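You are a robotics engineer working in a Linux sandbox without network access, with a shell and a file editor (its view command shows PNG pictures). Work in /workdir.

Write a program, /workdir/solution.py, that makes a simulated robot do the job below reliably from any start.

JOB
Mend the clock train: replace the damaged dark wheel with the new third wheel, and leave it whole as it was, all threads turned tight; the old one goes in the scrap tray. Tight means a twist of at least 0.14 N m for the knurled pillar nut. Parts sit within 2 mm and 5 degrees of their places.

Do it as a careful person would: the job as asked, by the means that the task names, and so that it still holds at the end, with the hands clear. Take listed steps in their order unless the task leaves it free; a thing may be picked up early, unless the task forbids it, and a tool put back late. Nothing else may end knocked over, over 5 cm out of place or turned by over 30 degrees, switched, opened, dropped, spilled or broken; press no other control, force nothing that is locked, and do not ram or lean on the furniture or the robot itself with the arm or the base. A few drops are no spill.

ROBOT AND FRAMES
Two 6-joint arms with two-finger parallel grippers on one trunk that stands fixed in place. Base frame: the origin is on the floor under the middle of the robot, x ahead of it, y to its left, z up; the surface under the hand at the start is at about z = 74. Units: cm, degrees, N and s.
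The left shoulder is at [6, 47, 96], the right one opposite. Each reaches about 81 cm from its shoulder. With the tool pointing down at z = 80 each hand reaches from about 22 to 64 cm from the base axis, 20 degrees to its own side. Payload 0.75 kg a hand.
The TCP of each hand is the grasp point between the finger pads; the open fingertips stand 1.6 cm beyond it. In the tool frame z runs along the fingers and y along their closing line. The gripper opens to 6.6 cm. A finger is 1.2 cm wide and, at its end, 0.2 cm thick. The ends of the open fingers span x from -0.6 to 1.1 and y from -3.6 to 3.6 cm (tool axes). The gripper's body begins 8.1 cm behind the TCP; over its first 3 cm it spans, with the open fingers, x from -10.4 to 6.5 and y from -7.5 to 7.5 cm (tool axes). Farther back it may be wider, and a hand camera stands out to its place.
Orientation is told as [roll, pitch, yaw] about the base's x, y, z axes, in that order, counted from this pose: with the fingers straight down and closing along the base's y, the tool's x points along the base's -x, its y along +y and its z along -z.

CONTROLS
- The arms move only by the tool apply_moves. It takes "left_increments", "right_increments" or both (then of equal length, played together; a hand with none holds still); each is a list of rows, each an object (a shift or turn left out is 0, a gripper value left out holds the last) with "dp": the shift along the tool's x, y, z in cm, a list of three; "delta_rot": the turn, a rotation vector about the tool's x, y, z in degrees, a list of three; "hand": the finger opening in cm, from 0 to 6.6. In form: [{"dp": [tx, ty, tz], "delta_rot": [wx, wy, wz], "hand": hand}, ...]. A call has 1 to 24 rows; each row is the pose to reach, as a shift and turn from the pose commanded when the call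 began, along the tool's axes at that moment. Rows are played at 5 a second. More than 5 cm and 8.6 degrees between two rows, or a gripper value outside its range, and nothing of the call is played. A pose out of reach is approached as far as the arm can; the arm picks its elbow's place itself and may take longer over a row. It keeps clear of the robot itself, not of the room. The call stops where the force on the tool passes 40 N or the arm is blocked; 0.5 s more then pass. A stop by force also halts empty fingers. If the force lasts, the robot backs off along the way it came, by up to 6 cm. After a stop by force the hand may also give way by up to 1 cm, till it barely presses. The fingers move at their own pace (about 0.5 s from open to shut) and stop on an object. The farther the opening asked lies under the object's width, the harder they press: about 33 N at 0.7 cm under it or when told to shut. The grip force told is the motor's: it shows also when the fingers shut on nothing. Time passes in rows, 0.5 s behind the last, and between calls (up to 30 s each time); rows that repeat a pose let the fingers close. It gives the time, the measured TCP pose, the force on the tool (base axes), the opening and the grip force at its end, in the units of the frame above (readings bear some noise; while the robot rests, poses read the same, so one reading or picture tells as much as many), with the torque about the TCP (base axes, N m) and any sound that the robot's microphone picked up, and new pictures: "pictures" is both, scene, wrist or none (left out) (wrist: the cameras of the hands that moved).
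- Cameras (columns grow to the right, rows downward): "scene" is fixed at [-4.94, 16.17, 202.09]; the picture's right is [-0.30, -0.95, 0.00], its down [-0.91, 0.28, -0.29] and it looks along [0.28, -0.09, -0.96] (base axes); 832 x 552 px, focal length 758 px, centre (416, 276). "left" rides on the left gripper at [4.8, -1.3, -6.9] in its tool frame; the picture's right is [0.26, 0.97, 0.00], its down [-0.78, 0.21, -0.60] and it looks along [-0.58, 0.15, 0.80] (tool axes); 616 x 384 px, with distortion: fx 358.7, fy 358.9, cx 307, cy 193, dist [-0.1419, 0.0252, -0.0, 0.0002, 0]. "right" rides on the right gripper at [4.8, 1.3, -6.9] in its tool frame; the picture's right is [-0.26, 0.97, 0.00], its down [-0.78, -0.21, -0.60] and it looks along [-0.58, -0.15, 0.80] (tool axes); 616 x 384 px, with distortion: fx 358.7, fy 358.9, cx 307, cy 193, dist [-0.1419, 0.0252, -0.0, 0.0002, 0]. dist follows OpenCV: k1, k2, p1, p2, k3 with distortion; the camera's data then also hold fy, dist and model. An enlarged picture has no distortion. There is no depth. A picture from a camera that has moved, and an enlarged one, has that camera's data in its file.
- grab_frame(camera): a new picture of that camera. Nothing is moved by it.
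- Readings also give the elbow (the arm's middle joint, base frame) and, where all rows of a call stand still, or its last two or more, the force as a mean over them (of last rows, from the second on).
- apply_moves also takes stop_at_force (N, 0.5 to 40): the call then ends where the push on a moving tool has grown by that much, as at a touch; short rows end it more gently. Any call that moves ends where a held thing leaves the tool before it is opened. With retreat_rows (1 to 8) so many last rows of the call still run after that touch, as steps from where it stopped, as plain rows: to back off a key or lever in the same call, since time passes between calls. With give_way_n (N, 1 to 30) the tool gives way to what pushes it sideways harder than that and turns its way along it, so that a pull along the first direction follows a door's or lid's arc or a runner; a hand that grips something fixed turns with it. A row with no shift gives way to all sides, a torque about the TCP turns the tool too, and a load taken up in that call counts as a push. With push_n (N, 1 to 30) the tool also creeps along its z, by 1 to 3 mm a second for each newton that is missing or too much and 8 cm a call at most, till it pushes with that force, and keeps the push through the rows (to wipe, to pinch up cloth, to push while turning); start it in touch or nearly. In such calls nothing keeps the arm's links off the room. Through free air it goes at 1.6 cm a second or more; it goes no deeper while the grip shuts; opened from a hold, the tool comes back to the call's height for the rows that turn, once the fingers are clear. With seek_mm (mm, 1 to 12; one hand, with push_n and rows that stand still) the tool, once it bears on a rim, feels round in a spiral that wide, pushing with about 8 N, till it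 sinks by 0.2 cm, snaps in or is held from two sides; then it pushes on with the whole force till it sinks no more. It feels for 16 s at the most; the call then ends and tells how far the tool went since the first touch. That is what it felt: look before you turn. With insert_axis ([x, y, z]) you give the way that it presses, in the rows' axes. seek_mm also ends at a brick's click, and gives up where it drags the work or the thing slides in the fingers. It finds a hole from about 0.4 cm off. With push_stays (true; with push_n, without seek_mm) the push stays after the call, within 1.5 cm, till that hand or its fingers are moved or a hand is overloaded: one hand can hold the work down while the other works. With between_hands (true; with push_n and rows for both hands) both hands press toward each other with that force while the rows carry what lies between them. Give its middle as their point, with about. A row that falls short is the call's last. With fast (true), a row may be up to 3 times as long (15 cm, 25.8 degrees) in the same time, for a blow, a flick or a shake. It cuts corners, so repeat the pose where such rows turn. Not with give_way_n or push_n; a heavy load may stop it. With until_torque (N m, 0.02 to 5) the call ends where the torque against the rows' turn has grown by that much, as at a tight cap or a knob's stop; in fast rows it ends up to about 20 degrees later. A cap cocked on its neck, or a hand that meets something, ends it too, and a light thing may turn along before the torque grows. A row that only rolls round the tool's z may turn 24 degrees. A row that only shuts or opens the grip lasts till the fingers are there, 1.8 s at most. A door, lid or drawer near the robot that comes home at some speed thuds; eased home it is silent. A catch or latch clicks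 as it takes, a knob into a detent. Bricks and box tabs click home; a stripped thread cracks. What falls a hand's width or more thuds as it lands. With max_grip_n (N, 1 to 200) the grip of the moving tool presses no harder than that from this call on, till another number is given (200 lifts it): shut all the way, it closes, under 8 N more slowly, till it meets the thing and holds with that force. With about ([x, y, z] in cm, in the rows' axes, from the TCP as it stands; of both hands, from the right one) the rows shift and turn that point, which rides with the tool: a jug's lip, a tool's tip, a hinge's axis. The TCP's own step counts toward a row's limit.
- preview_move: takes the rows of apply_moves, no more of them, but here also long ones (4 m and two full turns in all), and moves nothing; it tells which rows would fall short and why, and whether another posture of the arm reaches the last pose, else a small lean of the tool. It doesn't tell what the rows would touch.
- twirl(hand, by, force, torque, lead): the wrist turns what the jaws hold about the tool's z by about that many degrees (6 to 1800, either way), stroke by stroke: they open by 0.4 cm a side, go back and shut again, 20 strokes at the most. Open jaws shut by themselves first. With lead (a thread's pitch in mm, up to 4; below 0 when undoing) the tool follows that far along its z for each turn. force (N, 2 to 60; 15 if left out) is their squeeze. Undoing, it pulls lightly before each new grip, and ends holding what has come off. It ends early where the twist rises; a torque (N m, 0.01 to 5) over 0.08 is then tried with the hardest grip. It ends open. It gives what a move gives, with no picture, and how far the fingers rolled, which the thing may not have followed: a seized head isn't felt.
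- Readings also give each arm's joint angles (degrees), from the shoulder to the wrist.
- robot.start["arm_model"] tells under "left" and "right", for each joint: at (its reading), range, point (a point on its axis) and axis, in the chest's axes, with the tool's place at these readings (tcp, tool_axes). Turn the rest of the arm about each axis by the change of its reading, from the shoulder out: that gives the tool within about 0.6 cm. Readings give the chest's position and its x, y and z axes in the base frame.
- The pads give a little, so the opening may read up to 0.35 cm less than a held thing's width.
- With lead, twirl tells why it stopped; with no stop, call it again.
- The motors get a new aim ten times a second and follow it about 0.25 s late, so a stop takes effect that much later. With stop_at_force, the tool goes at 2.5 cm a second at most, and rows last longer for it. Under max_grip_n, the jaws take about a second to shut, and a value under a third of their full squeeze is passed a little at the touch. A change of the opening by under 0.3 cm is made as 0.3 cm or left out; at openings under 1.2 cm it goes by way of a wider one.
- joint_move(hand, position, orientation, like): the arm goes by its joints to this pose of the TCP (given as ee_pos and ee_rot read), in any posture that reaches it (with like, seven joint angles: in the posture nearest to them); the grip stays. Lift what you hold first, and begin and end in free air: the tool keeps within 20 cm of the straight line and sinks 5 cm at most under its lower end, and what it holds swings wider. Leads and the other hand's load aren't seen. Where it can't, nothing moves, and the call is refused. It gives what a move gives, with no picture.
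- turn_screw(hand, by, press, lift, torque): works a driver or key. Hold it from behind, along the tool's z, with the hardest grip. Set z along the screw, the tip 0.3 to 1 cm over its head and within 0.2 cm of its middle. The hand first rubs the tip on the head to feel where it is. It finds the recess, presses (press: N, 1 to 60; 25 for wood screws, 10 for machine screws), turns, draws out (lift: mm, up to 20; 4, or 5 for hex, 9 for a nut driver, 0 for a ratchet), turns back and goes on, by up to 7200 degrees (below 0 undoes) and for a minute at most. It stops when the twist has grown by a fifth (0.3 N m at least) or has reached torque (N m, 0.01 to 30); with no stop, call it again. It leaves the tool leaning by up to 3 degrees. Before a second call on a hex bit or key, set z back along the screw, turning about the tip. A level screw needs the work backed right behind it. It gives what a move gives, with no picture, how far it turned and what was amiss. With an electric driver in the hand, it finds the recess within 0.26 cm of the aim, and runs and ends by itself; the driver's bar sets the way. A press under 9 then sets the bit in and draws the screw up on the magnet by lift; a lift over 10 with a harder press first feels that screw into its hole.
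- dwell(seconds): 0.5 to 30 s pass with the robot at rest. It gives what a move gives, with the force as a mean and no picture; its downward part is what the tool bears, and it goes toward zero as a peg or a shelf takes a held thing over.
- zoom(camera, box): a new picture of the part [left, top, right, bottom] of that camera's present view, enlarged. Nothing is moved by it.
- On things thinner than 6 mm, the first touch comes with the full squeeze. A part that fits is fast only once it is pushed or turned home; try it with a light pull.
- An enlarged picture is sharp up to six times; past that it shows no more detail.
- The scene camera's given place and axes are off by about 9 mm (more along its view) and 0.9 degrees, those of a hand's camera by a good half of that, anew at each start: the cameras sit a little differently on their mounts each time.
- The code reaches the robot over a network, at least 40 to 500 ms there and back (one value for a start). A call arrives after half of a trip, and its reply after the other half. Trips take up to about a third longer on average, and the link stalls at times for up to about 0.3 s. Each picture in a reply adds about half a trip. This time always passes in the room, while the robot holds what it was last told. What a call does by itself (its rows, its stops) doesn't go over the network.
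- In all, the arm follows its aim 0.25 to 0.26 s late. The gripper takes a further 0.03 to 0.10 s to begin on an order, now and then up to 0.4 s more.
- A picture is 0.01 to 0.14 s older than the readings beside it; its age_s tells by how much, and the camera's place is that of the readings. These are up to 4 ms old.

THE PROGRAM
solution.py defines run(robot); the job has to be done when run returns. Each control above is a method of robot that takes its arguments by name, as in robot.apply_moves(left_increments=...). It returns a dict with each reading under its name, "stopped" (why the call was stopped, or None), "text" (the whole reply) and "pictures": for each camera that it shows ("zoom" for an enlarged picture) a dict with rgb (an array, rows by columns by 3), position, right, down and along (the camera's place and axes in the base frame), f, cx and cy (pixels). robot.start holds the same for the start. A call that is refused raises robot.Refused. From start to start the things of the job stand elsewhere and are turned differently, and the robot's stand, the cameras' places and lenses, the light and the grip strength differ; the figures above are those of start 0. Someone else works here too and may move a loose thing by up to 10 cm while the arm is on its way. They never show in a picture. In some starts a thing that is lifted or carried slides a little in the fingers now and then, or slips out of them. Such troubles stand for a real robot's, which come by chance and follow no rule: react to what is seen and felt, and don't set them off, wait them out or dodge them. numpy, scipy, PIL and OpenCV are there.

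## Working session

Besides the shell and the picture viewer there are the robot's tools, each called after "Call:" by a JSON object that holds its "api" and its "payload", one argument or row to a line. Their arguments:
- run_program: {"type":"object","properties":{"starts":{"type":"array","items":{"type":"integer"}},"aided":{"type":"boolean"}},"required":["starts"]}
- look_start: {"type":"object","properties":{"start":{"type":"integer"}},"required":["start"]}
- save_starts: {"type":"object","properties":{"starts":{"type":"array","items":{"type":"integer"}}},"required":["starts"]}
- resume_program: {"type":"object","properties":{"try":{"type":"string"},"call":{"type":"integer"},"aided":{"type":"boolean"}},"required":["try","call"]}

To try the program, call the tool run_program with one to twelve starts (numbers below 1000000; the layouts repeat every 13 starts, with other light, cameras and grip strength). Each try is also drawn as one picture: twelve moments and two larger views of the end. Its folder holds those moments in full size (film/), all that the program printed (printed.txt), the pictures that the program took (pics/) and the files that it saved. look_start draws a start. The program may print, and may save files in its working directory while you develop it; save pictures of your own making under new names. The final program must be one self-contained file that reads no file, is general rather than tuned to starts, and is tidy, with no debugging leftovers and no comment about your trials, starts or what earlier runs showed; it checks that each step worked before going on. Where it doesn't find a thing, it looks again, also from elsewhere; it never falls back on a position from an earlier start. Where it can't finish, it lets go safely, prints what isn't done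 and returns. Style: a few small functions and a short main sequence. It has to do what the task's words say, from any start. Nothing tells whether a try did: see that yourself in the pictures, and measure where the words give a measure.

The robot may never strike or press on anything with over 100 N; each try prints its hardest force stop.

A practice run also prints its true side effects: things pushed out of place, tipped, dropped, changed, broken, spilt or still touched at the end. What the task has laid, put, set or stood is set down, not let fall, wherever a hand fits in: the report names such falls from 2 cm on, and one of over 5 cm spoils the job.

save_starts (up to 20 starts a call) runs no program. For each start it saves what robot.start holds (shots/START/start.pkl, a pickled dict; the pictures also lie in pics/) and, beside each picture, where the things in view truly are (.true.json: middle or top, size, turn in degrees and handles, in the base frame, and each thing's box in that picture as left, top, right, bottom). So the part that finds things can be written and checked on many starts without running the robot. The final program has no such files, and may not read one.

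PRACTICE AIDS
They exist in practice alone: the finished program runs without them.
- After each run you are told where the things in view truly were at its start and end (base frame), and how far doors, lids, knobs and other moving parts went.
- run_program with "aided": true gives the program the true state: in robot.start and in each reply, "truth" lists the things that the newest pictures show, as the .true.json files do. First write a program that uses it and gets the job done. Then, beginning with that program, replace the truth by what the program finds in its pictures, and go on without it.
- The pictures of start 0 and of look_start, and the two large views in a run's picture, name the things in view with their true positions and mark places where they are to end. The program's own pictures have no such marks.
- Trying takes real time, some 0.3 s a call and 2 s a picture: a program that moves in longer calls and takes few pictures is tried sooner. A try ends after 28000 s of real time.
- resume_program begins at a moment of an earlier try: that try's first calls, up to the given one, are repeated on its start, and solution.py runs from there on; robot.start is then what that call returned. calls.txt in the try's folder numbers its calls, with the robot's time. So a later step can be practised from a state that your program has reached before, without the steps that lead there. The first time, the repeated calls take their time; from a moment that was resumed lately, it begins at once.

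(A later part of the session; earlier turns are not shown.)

```bash
cd /workdir; cat src/30_shapes.py src/40_hand.py
```

```text
# ---------------------------------------------------------------- what the things look like
# The movement's frame: x along the train from the barrel to the escape wheel, z up from the table top.
# A loose part's frame has its origin in the middle of its underside (a wheel's: at its lower pivot's end).

TABLE = 74.0
PLATE_TOP, WHEEL_SEAT, BRIDGE_SEAT, NUT_SEAT, STUD_TOP = 2.2, 1.6, 7.6, 8.0, 8.95
PILLARS = (-8.7, 8.7)
ARBORS = {'barrel': -4.2, 'centre': -.476, 'third': 2.747, 'escape': 5.58}
DISCS = {'barrel': (3.1, .7, 2.5), 'centre': (2.6, 2.8, 3.05), 'third': (2.2, 3.5, 3.75), 'escape': (1.65, 4.2, 4.45)}
TEETH, OPENINGS = .24, {'third': 1.93, 'escape': 1.3}
CORNERS = [(a, b) for a in (-1, 1) for b in (-1, 1)]
FINGERTIP = np.array([.25, 0, 1.6])


def circle(radius, z, x=0., y=0., sides=24):
    around = np.linspace(0, 2 * np.pi, sides, endpoint=False)
    return np.c_[x + radius * np.cos(around), y + radius * np.sin(around), np.full(sides, z)]


def cylinder(radius, low, high, x=0., y=0., sides=24):
    return np.vstack([circle(radius, z, x, y, sides) for z in (low, high)])


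def slab(half_x, half_y, rounding, low, high):
    return np.vstack([cylinder(rounding, low, high, a * (half_x - rounding), b * (half_y - rounding))
                      for a, b in CORNERS])


def lattice(low, high, spacing=1.3):
    """Points that fill a box."""
    axes = [np.linspace(a, b, int(np.ceil((b - a) / spacing)) + 1) for a, b in zip(low, high)]
    return np.stack(np.meshgrid(*axes), -1).reshape(-1, 3)


GRIPPER_BODY = np.vstack([lattice((-3.5, -7.5, -12), (3.5, 7.5, -8), 2), lattice((-10.4, -2.6, -14), (-4, 2.6, -9.7), 2),
                          lattice((3.5, -2.8, -8.5), (6.5, 2.8, -6)), lattice((-4, -4, -24), (6, 4, -14), 4)])


@functools.cache
def finger_points(gap):
    """Points on both fingers, in the tool's frame."""
    points = []
    for z in np.r_[1.6:-2:-.4, -2:-8:-1]:
        low, high, thick = (np.interp(z, [-4.5, -1.4, 1.6], values)
                            for values in ([-2.3, -1.07, -.25], [2.2, 1.42, .75], [3, 1.33, .15]))
        points += [(x, side * (gap / 2 + y), z) for x in np.linspace(low, high, 5)
                   for y in (0, thick / 2, thick) for side in (-1, 1)]
    return np.array(points)


def fingers_shape(gap):
    """The last 3 cm of both fingers, in the tool's frame; what lies behind only hides."""
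    solids = []
    for side in (-1, 1):
        tip = [(x, y, 1.6) for x in (-.25, .75) for y in (0, .15)]
        rear = [(-1.07, .17, -1.4), (1.3, .17, -1.4), (-1.07, 1.33, -1.4), (1.42, 1.33, -1.4)]
        root = [(x, y, z) for x in (-1.3, 1.6) for y in (0, 1.7) for z in (-1.1, -2.5)]
        root += [(x, y, -4.5) for x in (-2.3, 2.2) for y in (0, 3)]
        for material, corners in (('black', tip + rear), (None, root)):
            solids.append((material, (np.array(corners) + [0, gap / 2, 0]) * [1, side, 1]))
    return Shape(solids)


def bridge_shape(eye=None):
    jewels = [('steel', circle(.38, .4, x)) for x in ARBORS.values()]
    return Shape([('brass', slab(9.7, 1, .99, 0, .4))] + jewels)


def nut_shape(eye=None):
    """Only its top counts, since its side mirrors what is around."""
    top = np.vstack([circle(1.02, 1.4, sides=48), circle(1.05, 1.2, sides=48)])
    return Shape([(None, cylinder(.65, 0, .3)), ('steel', top), ('no steel', circle(.325, 1.4))])


def wheel_shape(name, material, eye):
    """A wheel as seen from a point: the nearer solids come last."""
    radius, low, high = DISCS[name]
    lower = [('steel', cylinder(.15, 0, .6)), ('steel', cylinder(.3, .6, low - .9)),
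             ('steel', cylinder(.47, low - .9, low - .2))]
    upper = [(None, cylinder(.5, high, high + .25)), ('steel', cylinder(.3, high + .25, 6)),
             ('steel', cylinder(.15, 6, 6.4))]
    disc, toward = [(material, cylinder(radius + TEETH, low, high, sides=48))], unit(eye - UP * low)
    if abs(toward[2]) > .35:
        opening = circle(OPENINGS[name], low, sides=48)
        opening[opening[:, :2] @ toward[:2] * toward[2] > 0, 2] = high
        disc.append(('no ' + material, opening))
    return Shape(lower + disc + upper if toward[2] > 0 else upper[::-1] + disc + lower[::-1])


def movement_shape(fitted):
    """The movement with those of 'third', 'escape', 'bridge' and the nuts (named by their x) that are fitted."""
    solids = [('wood', slab(11.2, 5.48, .15, 0, 1))]
    solids += [('steel', circle(.36, 1.15, a * 10.4, b * 4.7)) for a, b in CORNERS]
    solids += [('brass', slab(10, 4.2, 1, 1.8, PLATE_TOP))]
    solids += [('steel', circle(.36, PLATE_TOP, a * 8.6, b * 3)) for a, b in CORNERS]
    wheels = [name for name in ARBORS if name in fitted | {'barrel', 'centre'}]
    solids += [('no brass', circle(.17, PLATE_TOP, ARBORS[name])) for name in ARBORS if name not in wheels]
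    for name in wheels:
        radius, low, high = DISCS[name]
        solids += [(None, cylinder(radius + TEETH, WHEEL_SEAT + low, WHEEL_SEAT + high, ARBORS[name])),
                   (None, cylinder(.35, PLATE_TOP, 8.2, ARBORS[name]))]
    solids += [(None, cylinder(.7, PLATE_TOP, BRIDGE_SEAT, x)) for x in PILLARS]
    if 'bridge' in fitted:
        solids += bridge_shape().moved(frame(position=UP * BRIDGE_SEAT)).solids
    for x in PILLARS:
        stud = np.vstack([cylinder(.3, NUT_SEAT, STUD_TOP - .1, x), circle(.22, STUD_TOP, x)])
        solids += [(None, cylinder(1.15, NUT_SEAT, 9.4, x)) if x in fitted else ('steel', stud)]
    return Shape(solids)

# ---------------------------------------------------------------- the arms

MOVING_JOINTS = [0, 1, 3, 4, 5, 6]
TRUNK_FRONT, TRUNK_TOP = 17.3, 86.


class Chain:
    """An arm's kinematics, from the model that the robot gives."""

    def __init__(self, start, side):
        model = start['arm_model'][side]
        chest = frame(np.array(start['chest axes']).T, start['chest position'])
        self.at, self.limits = (np.array(model[key], float)[MOVING_JOINTS] for key in ('at', 'range'))
        self.points = carry(chest, model['point'])[MOVING_JOINTS]
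        self.axes = np.array([unit(chest[:3, :3] @ model['axis'][j]) for j in MOVING_JOINTS])
        self.tool = chest @ frame(Rotation.from_matrix(np.array(model['tool_axes']).T).as_matrix(), model['tcp'])
        self.shoulder = self.points[1]
        self.arm_length = sum(np.linalg.norm(self.points[b] - self.points[a]) for a, b in ((1, 2), (2, 4)))
        self.hand_length = np.linalg.norm(self.tool[:3, 3] - self.points[4])

    def forward(self, joints):
        """The tool's pose, and its change (as nudged takes it) for a degree of each joint."""
        pose, points, axes = np.eye(4), [], []
        for point, axis, rotation in zip(self.points, self.axes, turn(self.axes * (joints - self.at)[:, None])):
            points.append(carry(pose, point))
            axes.append(pose[:3, :3] @ axis)
            pose = pose @ frame(rotation, point - rotation @ point)
        pose = pose @ self.tool
        return pose, np.c_[np.radians(np.cross(axes, pose[:3, 3] - points)), axes].T

    def slack(self, pose):
        """How much farther the arm could stretch toward the wrist's place."""
        wrist = pose[..., :3, 3] - self.hand_length * pose[..., :3, 2]
        return self.arm_length - np.linalg.norm(wrist - self.shoulder, axis=-1)

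    def usual_joints(self, goal):
        """A first guess of the joint angles for a pose."""
        outward = bearing(goal[:3, 3] - self.hand_length * goal[:3, 2] - self.shoulder)
        sense = np.sign(self.axes[0, 2])
        return np.array([sense * outward, 25, 60, 0, 85, wrap(sense * (outward - yaw_of(goal)))])

    def solve(self, goal, joints):
        """Joint angles near the given ones that reach the goal, or None."""
        if self.slack(goal) < .02:
            return None
        joints = np.array(joints, float)
        for _ in range(25):
            pose, slopes = self.forward(joints)
            miss = difference(goal, pose)
            if np.abs(miss).max() < 1e-3:
                joints[5] = wrap(joints[5])
                inside = np.all((joints > self.limits[:, 0] + 3) & (joints < self.limits[:, 1] - 3))
                return joints if inside else None
            step = np.linalg.solve(slopes.T @ slopes + 1e-7 * np.eye(6), slopes.T @ miss)
            joints += step * min(1, 25 / np.abs(step).max())
            joints[2] = max(joints[2], 3)
        return None


class Hand:
    """One arm with its gripper and camera.

    The readings are off, so their error is learnt from pictures of the movement: joint offsets, a shift
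    of the base, and a rest that holds only near the last picture. The joints stick, so each is aimed beyond
    its goal by the lag that it has shown in that direction.
    """
    ERROR_SPREAD = np.r_[1.5, 1.5, 1.5, 3, 3, 3, 1.8, 1.8, .5, .07, .07, .07, .25, .25, .25]

    def __init__(self, robot, side):
        self.robot, self.side = robot, side
        self.chain = Chain(robot.start, side)
        self.error, self.error_doubt = np.zeros(15), np.diag(self.ERROR_SPREAD ** 2)
        self.lag = np.array([[-.29, -1.8, -.85, -.1, -.08, -.25], [.29, -.45, -.15, .1, .08, .25]])
        self.take(robot.start)
        self.aim = None
        self.last_sight = self.reading
        self.first_view = View(robot.start['pictures'][side])
        self.mount = inverse(self.reading) @ self.first_view.pose
        self.home = tool_pose(self.chain.shoulder + (38, 0, 13), 0, 0)
        self.part, self.hold = None, None

    def take(self, reply):
        value = {key[len(self.side) + 1:]: item for key, item in reply.items() if key.startswith(self.side + '_')}
        self.reply = reply
        self.reading = frame(Rotation.from_euler('xyz', value['ee_rot'], degrees=True).as_matrix() @ TOOL_DOWN,
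                             value['ee_pos'])
        self.gap, self.squeeze = value['finger_gap'], value['grasp_force']
        self.force, self.torque = np.array(value['wrist_force']), np.array(value['ft_torque'])
        joints = np.array(value['joint angles'])[MOVING_JOINTS]
        finer = self.chain.solve(self.reading, joints)
        self.joints = joints if finer is None or np.abs(finer - joints).max() > 1 else finer

    def error_map(self, joints):
        return np.c_[self.chain.forward(joints)[1], np.eye(6)[:, :3], np.eye(6)]

    @property
    def pose(self):
        """Where the tool truly is."""
        return nudged(self.reading, self.error_map(self.joints) @ self.error)

    def pose_at(self, joints):
        return nudged(self.chain.forward(joints)[0], self.error_map(joints) @ self.error)

    def clear_of_trunk(self, joints, gap):
        points = carry(self.chain.forward(joints)[0], np.vstack([finger_points(round(gap, 1)), GRIPPER_BODY]))
        return not np.any((points[:, 0] < TRUNK_FRONT) & (points[:, 2] < TRUNK_TOP))

    def lowest_points(self):
        """Points on the fingers and their load, in the tool's frame."""
        return np.vstack([finger_points(round(self.gap, 1))] + ([self.load.points] if self.part else []))

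    @property
    def load(self):
        """The shape of the part that is held, in the tool's frame."""
        return self.part.shape(carry(inverse(self.hold), self.mount[:3, 3])).moved(self.hold)

    def joints_for(self, goal, near=None):
        """The joint readings at which the tool is truly at the goal, or None."""
        joints = self.chain.usual_joints(goal) if near is None else near
        for _ in range(3 if near is None else 2):
            if joints is not None:
                joints = self.chain.solve(nudged(goal, -self.error_map(joints) @ self.error), joints)
        return joints

    def doubt_here(self):
        """Lets the local part of the error fade with the way gone since the last picture."""
        gone = difference(self.reading, self.last_sight)
        keep = np.r_[np.ones(9), np.full(6, .9 * np.exp(-np.linalg.norm(gone / [8, 8, 8, 30, 30, 30])))]
        self.error = self.error * keep
        self.error_doubt = self.error_doubt * np.outer(keep, keep) + np.diag((1 - keep ** 2) * self.ERROR_SPREAD ** 2)
        self.last_sight = self.reading
        slopes = self.error_map(self.joints)
        return slopes @ self.error_doubt @ slopes.T

    def learn(self, change, doubt):
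        """Takes in that the tool was seen at nudged(self.pose, change)."""
        slopes = self.error_map(self.joints)
        gain = self.error_doubt @ slopes.T @ np.linalg.inv(slopes @ self.error_doubt @ slopes.T + doubt)
        self.error = self.error + gain @ change
        self.error_doubt = self.error_doubt - gain @ slopes @ self.error_doubt

    def jump(self, pose):
        """Goes to a pose as read, which makes the commanded pose known."""
        angles = Rotation.from_matrix(pose[:3, :3] @ TOOL_DOWN).as_euler('xyz', degrees=True)
        like = np.insert(self.joints, 2, 0).tolist()
        self.take(self.robot.joint_move(hand=self.side, position=pose[:3, 3].tolist(), orientation=angles.tolist(),
                                        like=like))
        self.aim = self.chain.solve(pose, self.joints)

    def play(self, aims, gap=None, fast=False, **options):
        """Commands a row for each set of joint angles, more where the step is long; tells whether all were played."""
        rows, start = [], self.aim
        for aim in aims:
            count = self.rows_between(start, aim, *((13, 25.4) if fast else (4.6, 8.2)))
            rows += list(np.linspace(start, aim, count + 1)[1:])
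            start = aim
        for first in range(0, len(rows), 24):
            back = inverse(self.chain.forward(self.aim)[0])
            steps = [back @ self.chain.forward(row)[0] for row in rows[first:first + 24]]
            increments = [{'dp': step[:3, 3].tolist(), 'delta_rot': turn_of(step[:3, :3]).tolist(),
                           **({} if gap is None else {'hand': float(gap)})} for step in steps]
            self.take(self.robot.apply_moves(**{self.side + '_increments': increments}, fast=fast, **options))
            self.aim = self.joints if self.reply['stopped'] else rows[first:first + 24][-1]
            if self.part and gap is None and self.gap < self.part.width - .4:
                raise Lost(f'the {self.part.name} slipped out of the fingers')
            if self.reply['stopped']:
                return False
        return True

    def rows_between(self, start, end, shift, swing):
        """How many rows it takes from one set of joint angles to another, by at most so much a row."""
        poses = [self.chain.forward(q)[0] for q in np.linspace(start, end, int(np.abs(end - start).max() / 30) + 2)]
        steps = np.array([difference(b, a) for a, b in zip(poses, poses[1:])])
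        size = max(np.linalg.norm(steps[:, :3], axis=1).max() / shift, np.linalg.norm(steps[:, 3:], axis=1).max() / swing)
        return max(1, int(np.ceil(size * len(steps) * (1 if len(steps) == 1 and size <= 1 else 1.06))))

    def aim_at(self, joints, before):
        """What to command to get from one set of joint angles to another."""
        return joints + self.lag.mean(0) + np.clip((joints - before) / .03, -1, 1) * (self.lag[1] - self.lag[0]) / 2

    def note_lag(self, before, ways):
        """Learns from the joints that were to move in free air, each up (1) or down (-1)."""
        for j in np.flatnonzero(ways):
            edge = int(ways[j] > 0)
            change = self.aim[j] - self.joints[j] - self.lag[edge, j]
            if (self.joints[j] - before[j]) * ways[j] > .1 or change * ways[j] > 0 or j > 2:
                self.lag[edge, j] += .35 * np.clip(change, -.6, .6)
                self.lag[1 - edge, j] += (.35 if j > 2 else .15) * np.clip(change, -.6, .6)

    def aims_along(self, path, least=0.):
        """What to command for a path of joint angles; a joint that moves by less than least in all is left slack."""
        return [self.aim_at(b, np.where(np.ptp(path, axis=0) > least, a, b)) for a, b in zip(path, path[1:])]

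    def follow(self, path, speed=4., free=True, **options):
        """Goes through a list of joint angles, by speed cm a row."""
        rows = [self.joints]
        for joints in path:
            count = self.rows_between(rows[-1], joints, speed, min(7.5, 4 * speed))
            rows += list(np.linspace(rows[-1], joints, count + 1)[1:])
        aims = self.aims_along(rows)
        done = self.play(aims + aims[-1:], **options)
        if free and (not done or np.abs(self.joints - path[-1]).max() > 5):
            self.jump(shifted(self.reading, UP))
            raise Failed(f'the {self.side} arm was held up on its way')
        if free:
            last_leg = path[-1] - ([rows[0]] + list(path))[-2]
            self.note_lag(rows[0], np.sign(last_leg) * (np.abs(last_leg) > .3))
        return done

    def straight(self, start, goal, joints):
        """The joint angles along the straight way between two true poses, or None."""
        way, path = difference(goal, start), [joints]
        count = int(max(np.linalg.norm(way[:3]) / 3, np.linalg.norm(way[3:]) / 8)) + 1
        for share in np.arange(1, count + 1) / count:
            path.append(self.joints_for(nudged(start, way * share), path[-1]))
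            if path[-1] is None:
                return None
        return path[1:]

    def line(self, goal, **options):
        """Goes straight to a true pose."""
        path = self.straight(self.pose, goal, self.joints)
        if path is None:
            raise Failed(f'a place is out of the {self.side} arm\'s reach')
        return self.follow(path, **options)

    def slopes_at(self, point):
        """How a point of the tool shifts, and how the tool turns, for a degree of each joint."""
        pose, slopes = self.chain.forward(self.joints)
        slopes[:3] += np.radians(np.cross(slopes[3:].T, pose[:3, :3] @ point)).T
        return slopes

    def settle(self, goal, point=FINGERTIP, across=.07, height=.12, twist=1.5, tries=5):
        """Brings a point of the tool to its place in the goal pose; the wrist takes up what the arm cannot."""
        target = carry(goal, point)
        for _ in range(tries):
            pose = self.pose
            miss = np.r_[target - carry(pose, point), difference(goal, pose)[3:]]
            if np.linalg.norm(miss[:2]) < across and abs(miss[2]) < height and np.linalg.norm(miss[3:]) < twist:
                return True
            step = self.best_step(self.slopes_at(point), miss, np.r_[across / 3, across / 3, height, [twist / 2] * 3])
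            before = self.joints
            if not self.play([self.aim_at(before + step, before)]):
                return False
            self.note_lag(before, np.sign(step))
        return False

    @staticmethod
    def best_step(slopes, miss, tolerance):
        """The joint step that best cancels a miss, leaving out the joints that would have too little to do."""
        least, used = np.array([.15, .15, .25, 0, 0, .3]), np.ones(6, bool)
        while True:
            step = np.zeros(6)
            step[used] = np.linalg.lstsq(slopes[:, used] / tolerance[:, None], miss / tolerance, rcond=None)[0]
            idle = used & (np.abs(step) < least)
            if not idle.any():
                return step
            used[np.argmax(np.where(idle, 1 - np.abs(step) / (least + 1e-9), -1))] = False

    def grip(self, gap):
        self.play([self.aim] * 2, gap)

    def seize(self, part, grasp):
        """Notes that the fingers have shut on a part, which they were to take with a grasp."""
        slide = difference(inverse(self.pose) @ part.pose, inverse(grasp)) * [1, 0, 1, 0, 1, 0]
        self.part, self.hold = part, nudged(inverse(grasp), slide)

    def picture(self):
        view = View(self.robot.grab_frame(camera=self.side)['pictures'][self.side])
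        view.pose = self.pose @ self.mount
        return view

    def unhidden(self, view):
        """A picture of this hand less what the fingers and their load hide."""
        shape = fingers_shape(self.gap) + self.load if self.part else fingers_shape(self.gap)
        return view.without(shape.moved(self.pose))

    def find_mount(self, views):
        """Finds how the camera sits, from the open fingers in its pictures."""
        shape, given = fingers_shape(self.gap), self.mount
        trials = []
        for depth in np.arange(-1.5, 1.6, .3):
            points = carry(inverse(shifted(given, given[:3, 2] * depth)), shape.points)
            for view in views:
                slide, score = best_slide(view, shape, view.pixels(points), 64, 3)
                trials.append((score, given[:3, 2] * depth - given[:3, :2] @ slide / view.f * points[0, 2]))
        terms = [(view, shape, lambda x: carry(inverse(nudged(given, x)), shape.points)) for view in views]
        fits = [Fit(terms, [.6] * 3 + [.35] * 3, np.r_[shift, 0, 0, 0], (16, 10, 5, 3, 3))
                for _, shift in sorted(trials, key=lambda trial: -trial[0])[:4]]
        best = max(fits, key=lambda fit: fit.support)
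        if best.support > .6:
            self.mount = nudged(given, best.x)
        return best.support > .6

    def sight(self, view, shape):
        """Corrects the tool's place, and the view's, from a picture of a shape that stands in the room."""
        spread = np.sqrt(np.diag(self.doubt_here())) + [.08, .08, .08, .3, .3, .3]
        pose, seen = self.pose, self.unhidden(view)
        terms = [(seen, shape, lambda x: carry(inverse(nudged(pose, x) @ self.mount), shape.points))]
        fits = [Fit(terms, spread, reaches=(8, 5, 3, 3))]
        lost = spread[3:].max() > 1.5
        if lost or fits[0].support < .5:
            for yaw in (-7, -3.5, 0, 3.5, 7) if lost else (0,):
                turned = swung(pose, shape.points.mean(0), UP * yaw)
                pixels = seen.pixels(terms[0][2](difference(turned, pose)))
                slide, _ = best_slide(seen, shape, pixels, 130 if lost else 40, 4)
                camera = turned @ self.mount
                swing = camera[:3, :2] @ np.degrees([slide[1], -slide[0]]) / view.f
                start = difference(swung(turned, camera[:3, 3], swing), pose)
                fits.append(Fit(terms, spread + [.2, .2, .2, .7, .7, .7], start, (20, 12, 8, 5, 3, 3)))
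        fit = max(fits, key=lambda each: each.merit)
        if fit.support < (.55 if lost else .4) or fit.count < (120 if lost else 20):
            return False
        self.learn(fit.x, fit.doubt + np.diag([.01, .01, .01, .03, .03, .03]) ** 2)
        view.pose = self.pose @ self.mount
        return True

    def gauge(self, view):
        """Measures how the held part sits between the pads; tells whether it was seen well enough."""
        seen = self.part.seen_in(self, view, self.pose @ self.hold)
        if seen is not None:
            self.hold = inverse(self.pose) @ seen
        return seen is not None

    def feel(self, point, place):
        """Corrects the tool's place from the fingers having shut on something fixed, midway between them."""
        self.doubt_here()
        across = np.r_[self.pose[:3, 1], 0, 0, 0]
        miss = (place - carry(self.pose, point)) @ across[:3]
        self.learn(miss * across, 1e3 * (np.eye(6) - np.outer(across, across)) + .06 ** 2 * np.eye(6))
```

```bash
cd /workdir; cat src/50_bench.py src/60_workshop.py
```

```text
# ---------------------------------------------------------------- the things and the table

class Thing:
    """Something on the table: it has a shape, the rests in which it may lie, and a pose once it is found."""
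    rests, pose, half_height, wobble, feet = (np.eye(4),), None, 0, (1, 1, 8), np.zeros((1, 3))

    def guesses(self, place):
        """The ways in which it may lie at a place."""
        return [spun(azimuth, (*place[:2], TABLE)) @ rest for rest in self.rests for azimuth in self.azimuths]

    def middle(self, pose):
        return carry(pose, UP * self.half_height)

    def grounded(self, pose, eye):
        """The pose slid along the line of sight till the thing touches the table."""
        sight_line = self.middle(pose) - eye
        return shifted(pose, sight_line * (TABLE - carry(pose, self.feet)[:, 2].min()) / sight_line[2])

    @property
    def bulk(self):
        """The room that it takes up."""
        return self.shape(UP * 50).moved(self.pose)


class Movement(Thing):
    name, azimuths = 'movement', range(0, 180, 8)

    def __init__(self):
        self.fitted = {'third', 'escape', 'bridge', *PILLARS}

    def shape(self, eye):
        return movement_shape(self.fitted)


class Tray(Thing):
    name, azimuths, floor = 'scrap tray', range(0, 180, 15), .4

    def shape(self, eye):
        return Shape([('red', slab(5.5, 6.5, .4, 0, 2.4))])

    @property
    def bulk(self):
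        walls = [slab(.3, 6.5, .1, 0, 2.4) + (side * 5.2, 0, 0) for side in (-1, 1)]
        walls += [slab(5.5, .3, .1, 0, 2.4) + (0, side * 6.2, 0) for side in (-1, 1)]
        return Shape([(None, solid) for solid in walls + [slab(5.5, 6.5, .4, 0, self.floor)]]).moved(self.pose)


class Part(Thing):
    """A part of the movement, with the ways to hold it. A grasp is the tool's pose in the part's frame.

    Held at one of its leans, the part can be fitted; the other holds only serve to move it. It meets its hole
    or stud at the height entry over its seat, drops in to the height landing, and is clear of all at the height lift.
    """
    spins = seat_spins = range(0, 360, 15)
    other_holds, landing, twist, sidestep = (), 0, 1.5, 0

    def __init__(self, name, key, movement, place):
        self.name, self.key = name, key
        self.pose = self.seat = movement.pose @ frame(position=place)
        self.fitted = True

    def grasp(self, spin, lean, height=None):
        point = self.pad_point(lean)
        corner = np.array([.5, FINGERTIP[2] - point[2], 0]) @ heading(90 - abs(lean))
        return tool_pose(UP * (height or self.lowest_hold + corner), spin, lean, point)

    def pad_point(self, lean):
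        return FINGERTIP

    def blindness(self, poses):
        """How badly the camera would make the part out over its seat, from each of the tool poses."""
        return 0

    def seen_in(self, hand, view, pose):
        """Its pose, which is about the given one, as the camera of the hand that holds it shows it; or None."""
        view, pads = view.without(fingers_shape(hand.gap).moved(hand.pose)), hand.pose @ frame(position=FINGERTIP - UP * .4)
        fits = [refine(view, self.shape, swung(pose, pads[:3, 3], pads[:3, 1] * tilt), pads, [.3, .05, .3, 1.2, 8, 1.2],
                       (14, 9, 5, 3, 3)) for tilt in (0, -10, 10)]
        fit = max(fits, key=lambda each: each.merit)
        return fit.pose if fit.support > .4 else None


class Nut(Part):
    shape = staticmethod(nut_shape)
    width, opening, lowest_hold, half_height = 2.16, 3.3, .3, .7
    entry, landing, lift, leans, azimuths = STUD_TOP - NUT_SEAT, .6, 3., (0, 15, 23, 30, 37), (0,)
    footprint = circle(1.7, 0)

    def seen_in(self, hand, view, pose):
        """Only its bore shows well, which tells the line of sight but neither the distance nor a tilt."""
        bore = Shape([('no ' + view.colour(carry(pose, circle(.68, 1.4))), circle(.32, 1.4))])
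        fit = locate(view, lambda eye: bore, [pose], .7, [.3, .3, .3, .1, .1, .1])
        sight_line = unit(carry(fit.pose, UP * 1.4) - view.pose[:3, 3])
        shift = carry(fit.pose - pose, UP * 1.4)
        return shifted(pose, shift - sight_line * (shift @ sight_line)) if fit.support > .6 else None


class Bridge(Part):
    shape = staticmethod(bridge_shape)
    width, opening, lowest_hold, half_height = 2., 3.4, .05, .2
    entry, lift, leans, azimuths = STUD_TOP - BRIDGE_SEAT, 3.5, (0, 12, 24), range(0, 360, 6)
    spins, seat_spins, twist = (0, 180), (0,), .5
    footprint = np.vstack([lattice((-9.7, -1, 0), (9.7, 1, 0)), lattice((-1, -1.8, 0), (1, 1.8, 0))])


class Wheel(Part):
    width, opening, half_height, wobble, sidestep = .6, 1.6, 3.3, (10, 10, 10), .2
    entry, lift, leans, azimuths = PLATE_TOP - WHEEL_SEAT, 8., (27, 34, 20), range(0, 360, 20)
    other_holds = [(lean, None) for lean in (-27, -45, -60, 45, 60)] + [(-88, 1.5), (88, 1.5)]
    footprint = np.vstack([lattice((-3, -.8, 0), (3, .8, 0)), lattice((-1, -2.5, 0), (1.8, 2.5, 0))])

    def __init__(self, name, key, movement, material='brass'):
        super().__init__(name, key, movement, (ARBORS[key], 0, WHEEL_SEAT))
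        radius, low, high = DISCS[key]
        self.material, self.lowest_hold = material, high + .5
        self.feet = np.vstack([circle(.15, 0), cylinder(radius, low, high), UP * 6.6])
        self.rests = [self.lying(tilt, height) for tilt, height in (
            (np.degrees(np.arctan2(low, radius - .15)), .13), (np.degrees(np.arctan2(6.6 - high, -radius)), None),
            (30, .1), (45, .1))]

    @staticmethod
    def lying(tilt, height):
        """The wheel tipped over by so much, with its middle over the origin; on its top pivot without a height."""
        axis = turn([0, tilt, 0])[:, 2]
        return frame(turn([0, tilt, 0]), (-3.3 * axis[0], 0, -6.6 * axis[2] if height is None else height))

    def shape(self, eye):
        return wheel_shape(self.key, self.material, eye)

    def pad_point(self, lean):
        """The more the arbor crosses the pads, the farther back it has to lie."""
        return FINGERTIP - UP * max(abs(lean) - 34, 0) / 100

    def blindness(self, poses):
        """Seen along the train, it has brass behind it."""
        return 1.5 * (poses[:, :3, 1] @ self.seat[:3, 1]) ** 4


class Bench:
    """The table as the scene camera shows it, in square cells: what is free, and how high the rest may stand."""
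    CELL, CORNER, SIZE, CLUTTER = .25, np.array([0, -70]), (380, 560), 3.

    def __init__(self, view, movement):
        self.places = np.dstack(np.mgrid[:self.SIZE[0], :self.SIZE[1]]) * self.CELL + self.CORNER
        pixels = view.project(np.dstack([self.places, np.full(self.SIZE, TABLE)]))
        colours, seen = sample(view.rgb, pixels), sample(view.valid, pixels)
        mat, paper = (likeness(colours, name) * seen > .5 for name in ('mat', 'paper'))
        offsets, away = self.places - movement[:2, 3], movement[:2, 1] * np.sign(movement[:2, 1] @ movement[:2, 3])
        self.mat = self.closed(mat, 3)
        self.leaflets = self.slopes(self.closed(paper & (offsets @ away > 6), 5), offsets)

    @staticmethod
    def closed(mask, size):
        return cv2.morphologyEx(mask.astype(np.uint8), cv2.MORPH_CLOSE, np.ones((size, size), np.uint8))

    def slopes(self, paper, offsets):
        """Each large sheet of paper is taken for a leaflet that rises steeply from its edge nearest the movement."""
        heights = np.zeros(self.SIZE)
        for contour in cv2.findContours(paper, cv2.RETR_EXTERNAL, cv2.CHAIN_APPROX_SIMPLE)[0]:
            if cv2.contourArea(contour) * self.CELL ** 2 > 150:
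                inside = self.closed(cv2.fillPoly(np.zeros_like(paper), [contour], 1), 41) > 0
                nearest = offsets[inside][np.linalg.norm(offsets[inside], axis=1).argmin()]
                heights[inside] = np.clip(2.9 * (offsets[inside] - nearest) @ unit(nearest), 1, 28)
        return heights

    def cells(self, points):
        return np.clip((points[..., :2] - self.CORNER) / self.CELL + .5, 0, np.array(self.SIZE) - 1).astype(int)

    def read(self, layer, points):
        cells = self.cells(points)
        return layer[cells[..., 0], cells[..., 1]]

    def update(self, shapes):
        """Takes in the shapes that are known to stand on the table."""
        tops = np.zeros(self.SIZE, np.float32)
        solids = [corners for shape in shapes for _, corners in shape.solids]
        for corners in sorted(solids, key=lambda corners: corners[:, 2].max()):
            paint(tops, self.cells(corners)[:, ::-1], 0, corners[:, 2].max() - TABLE)
        self.room = cv2.distanceTransform(self.mat * (tops == 0), cv2.DIST_L2, 5) * self.CELL
        self.known = cv2.dilate(np.maximum(tops, self.leaflets), np.ones((3, 3), np.uint8))
        self.rough = cv2.dilate(np.maximum(self.known, self.CLUTTER * (self.room == 0)), np.ones((7, 7), np.uint8))

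    def height_over(self, layer, points):
        return np.min(points[..., 2] - self.read(layer, points), -1) - TABLE

    def clearance(self, poses, gap):
        """How high the gripper stands over what is under it, at a pose or at each of several."""
        fingers = self.height_over(self.known, carry(poses, finger_points(round(gap, 1))))
        return np.minimum(fingers, self.height_over(self.rough, carry(poses, GRIPPER_BODY)) - .9)


# ---------------------------------------------------------------- finding things and moving about

class Workshop:
    """Both hands, the things on the table, and the ways to look and to move. One hand works at a time."""
    SEARCH_PLACES = [(x, y) for x in (32, 54) for y in (-24, 0, 24)]

    def __init__(self, robot):
        self.robot, self.busy, self.parts, self.camera_fix = robot, None, [], np.eye(4)
        self.hands = [Hand(robot, side) for side in ('right', 'left')]
        self.movement, self.tray = Movement(), Tray()

    def survey(self):
        """Finds the movement, the tray and the free mat, and lets each hand learn where it truly is."""
        for hand in self.hands:
            hand.jump(hand.home)
        self.bench = Bench(self.overview(), spun(90, (*np.mean(self.SEARCH_PLACES, 0), TABLE)))
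        seen = self.search(self.movement)
        self.movement.pose = spun(bearing(seen[:3, 0]), (*seen[:2, 3], TABLE))
        self.camera_fix = self.movement.pose @ inverse(seen)
        self.tray.pose = self.search(self.tray)
        self.bench = Bench(self.overview(), self.movement.pose)
        self.hands = [hand for hand in self.hands[::-1] if self.calibrate(hand)]
        if not self.hands:
            raise Failed('no hand camera shows the movement')

    def viewpoints(self, hand, target):
        """The poses from which a hand's camera sees a point from afar."""
        self.take_stock()
        point = hand.mount[:3, 3] + 28 * hand.mount[:3, :3] @ unit([0, -.1, 1])
        poses = [tool_pose(target, bearing(target - hand.chain.shoulder) + yaw, lean, point)
                 for lean in (-8, 4, 16) for yaw in (-15, 15, -40, 40)]
        return [pose for pose in poses if self.allowed(hand, pose, hand.gap, 5, 25)]

    def calibrate(self, hand):
        """Looks at the movement, if need be from several places; tells whether it was made out."""
        for pose in self.viewpoints(hand, carry(self.movement.pose, UP * 4))[:4]:
            self.travel(hand, pose)
            view = hand.picture()
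            if hand.find_mount([hand.first_view, view]) and hand.sight(view, self.movement.bulk):
                self.check_direction(view)
                return True
        return False

    def check_direction(self, view):
        """Turns the movement's frame round if the bridge's jewels lie the other way."""
        rings = np.vstack([circle(.3, NUT_SEAT, x) for x in ARBORS.values()])
        self.movement.pose = max((self.movement.pose @ spun(half) for half in (0, 180)),
                                 key=lambda pose: view.share(carry(pose, rings), 'no brass'))

    def loose_parts(self):
        return [part for part in self.parts if not part.fitted and all(hand.part is not part for hand in self.hands)]

    def others(self, thing=None):
        """The shapes of all that stands on the table, but for one thing and what the hands hold."""
        self.movement.fitted = {part.key for part in self.parts if part.fitted} if self.parts else self.movement.fitted
        things = [self.movement, self.tray] + self.loose_parts()
        shapes = [each.bulk for each in things if each is not thing and each.pose is not None]
        if thing in self.parts and thing.fitted:
            shapes[0] = movement_shape(self.movement.fitted - {thing.key}).moved(self.movement.pose)
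        return shapes

    def take_stock(self, thing=None):
        self.bench.update(self.others(thing))

    def scene_view(self, reply):
        view = View(next(iter(reply['pictures'].values())))
        view.pose = self.camera_fix @ view.pose
        return view

    def overview(self):
        self.park()
        return self.scene_view(self.robot.grab_frame(camera='scene'))

    def close_up(self, overview, place, radius=14):
        size = np.array(overview.valid.shape[::-1])
        half = np.minimum(size / size[1] * radius * overview.f / np.linalg.norm(place - overview.pose[:3, 3]), size / 2)
        middle = np.clip(overview.project(place), half, size - half)
        return self.scene_view(self.robot.zoom(camera='scene', box=np.r_[middle - half, middle + half].astype(int).tolist()))

    def masked(self, view, thing):
        """A view less the things that could be taken for the given one."""
        return view.without(*(Shape([solid for solid in shape.solids if solid[0] != 'wood']) for shape in self.others(thing)))

    def spot(self, view, thing, place, reach):
        """The pose of a thing that a view shows within reach of a place, or None."""
        spread = [1, 1, 1.2, 1, 1, 6] if thing is self.movement else [.8, .8, .6, *thing.wobble]
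        fit = locate(self.masked(view, thing), thing.shape, thing.guesses(place), reach, spread)
        if fit.support < .5 or fit.count < 30:
            return None
        return fit.pose if thing is self.movement else thing.grounded(fit.pose, view.pose[:3, 3])

    def outlooks(self):
        """The scene camera's view, then the hands' from place to place; each with its places and a closer look."""
        overview = self.overview()
        yield overview, self.SEARCH_PLACES, lambda place: self.close_up(overview, place)
        for place in self.SEARCH_PLACES:
            options = [(hand, pose) for hand in self.hands for pose in self.viewpoints(hand, np.r_[place, TABLE])[:1]]
            if options:
                hand, pose = min(options, key=lambda option: abs(option[0].chain.shoulder[1] - place[1]))
                self.travel(hand, pose)
                view = hand.unhidden(hand.picture())
                yield view, [place], lambda _: view

    def search(self, thing):
        """Looks for a thing all over the table, and gives its pose."""
        for view, places, closer in self.outlooks():
            guesses, tried = [pose for place in places for pose in thing.guesses(place)], []
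            for pose in candidates(self.masked(view, thing), thing.shape, guesses, 13):
                place = thing.middle(pose)
                if len(tried) < len(places) + 1 and all(np.linalg.norm(place - other) > 3 for other in tried):
                    tried.append(place)
                    found = self.spot(closer(place), thing, place, 3)
                    if found is not None:
                        return found
        raise Failed(f'the {thing.name} is nowhere to be seen')

    def review(self):
        """Finds the tray and the loose parts anew, in case they were moved."""
        view = self.overview()
        for thing in [self.tray] + self.loose_parts():
            place = thing.middle(thing.pose)
            seen = self.spot(self.close_up(view, place), thing, place, 2)
            thing.pose = self.search(thing) if seen is None else seen

    def look(self, hand):
        """A picture of a hand's camera; the hand's place is corrected by what it shows of the movement."""
        view = hand.picture()
        hand.sight(view, self.others()[0])
        return view

    def allowed(self, hand, pose, gap, margin=-.1, bend=17):
        """Whether a hand can take a pose with its elbow and wrist bent, and clear of the things and the robot."""
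        joints = hand.joints_for(pose) if self.bench.clearance(pose, gap) > margin else None
        return joints is not None and joints[2] > bend and joints[4] > 12 and hand.clear_of_trunk(joints, gap)

    def raised(self, hand, pose, height):
        """The pose lifted till fingers and load are at a height, and drawn in as far as the arm's length demands."""
        pose = shifted(pose, UP * max(0, height - carry(pose, hand.lowest_points()).min(0)[2]))
        for _ in range(12):
            joints = hand.joints_for(pose)
            if joints is not None and joints[2] > 14:
                break
            pose = shifted(pose, .6 * unit((hand.chain.shoulder - pose[:3, 3]) * [1, 1, 0]))
        return pose

    def lift(self, hand, by):
        hand.line(self.raised(hand, shifted(hand.pose, UP * by), TABLE), speed=1.5)

    def passable(self, hand, start, end):
        """Whether the way between two sets of joint angles leads through free air."""
        points = np.vstack([hand.lowest_points(), GRIPPER_BODY])
        return all(self.bench.height_over(self.bench.rough, carry(hand.pose_at(joints), points)) > 1.2
                   and hand.clear_of_trunk(joints, hand.gap) for joints in np.linspace(start, end, 25)[1:-1])

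    def travel(self, hand, goal, gap=None):
        """Takes a hand to a pose: up, over whatever lies between, and down."""
        if self.busy is not hand:
            self.park()
        self.busy = hand
        self.take_stock()
        for height in (86, 91, 97, 103):
            first, second = (self.raised(hand, pose, height) for pose in (hand.pose, goal))
            up, top = hand.straight(hand.pose, first, hand.joints), hand.joints_for(second)
            down = None if top is None else hand.straight(second, goal, top)
            if up and down and self.passable(hand, up[-1], top):
                return hand.follow(up + [top] + down, gap=gap)
        raise Failed(f'the {hand.side} hand finds no free way')

    def come_over(self, hand, goal, gap=None):
        """Takes a hand over a nut's place. A leaning hand's camera looks past it, so it first looks from farther back."""
        back = goal[:3, 2] * [-18, -18, 0]
        if np.linalg.norm(back) > 3 and self.allowed(hand, shifted(goal, back + UP), hand.gap):
            self.travel(hand, shifted(goal, back + UP), gap)
            self.look(hand)
        self.travel(hand, goal, gap)

    def park(self):
        """Takes the hand that is at work out of the way."""
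        if self.busy:
            self.travel(self.busy, self.busy.home)
            self.busy = None
```

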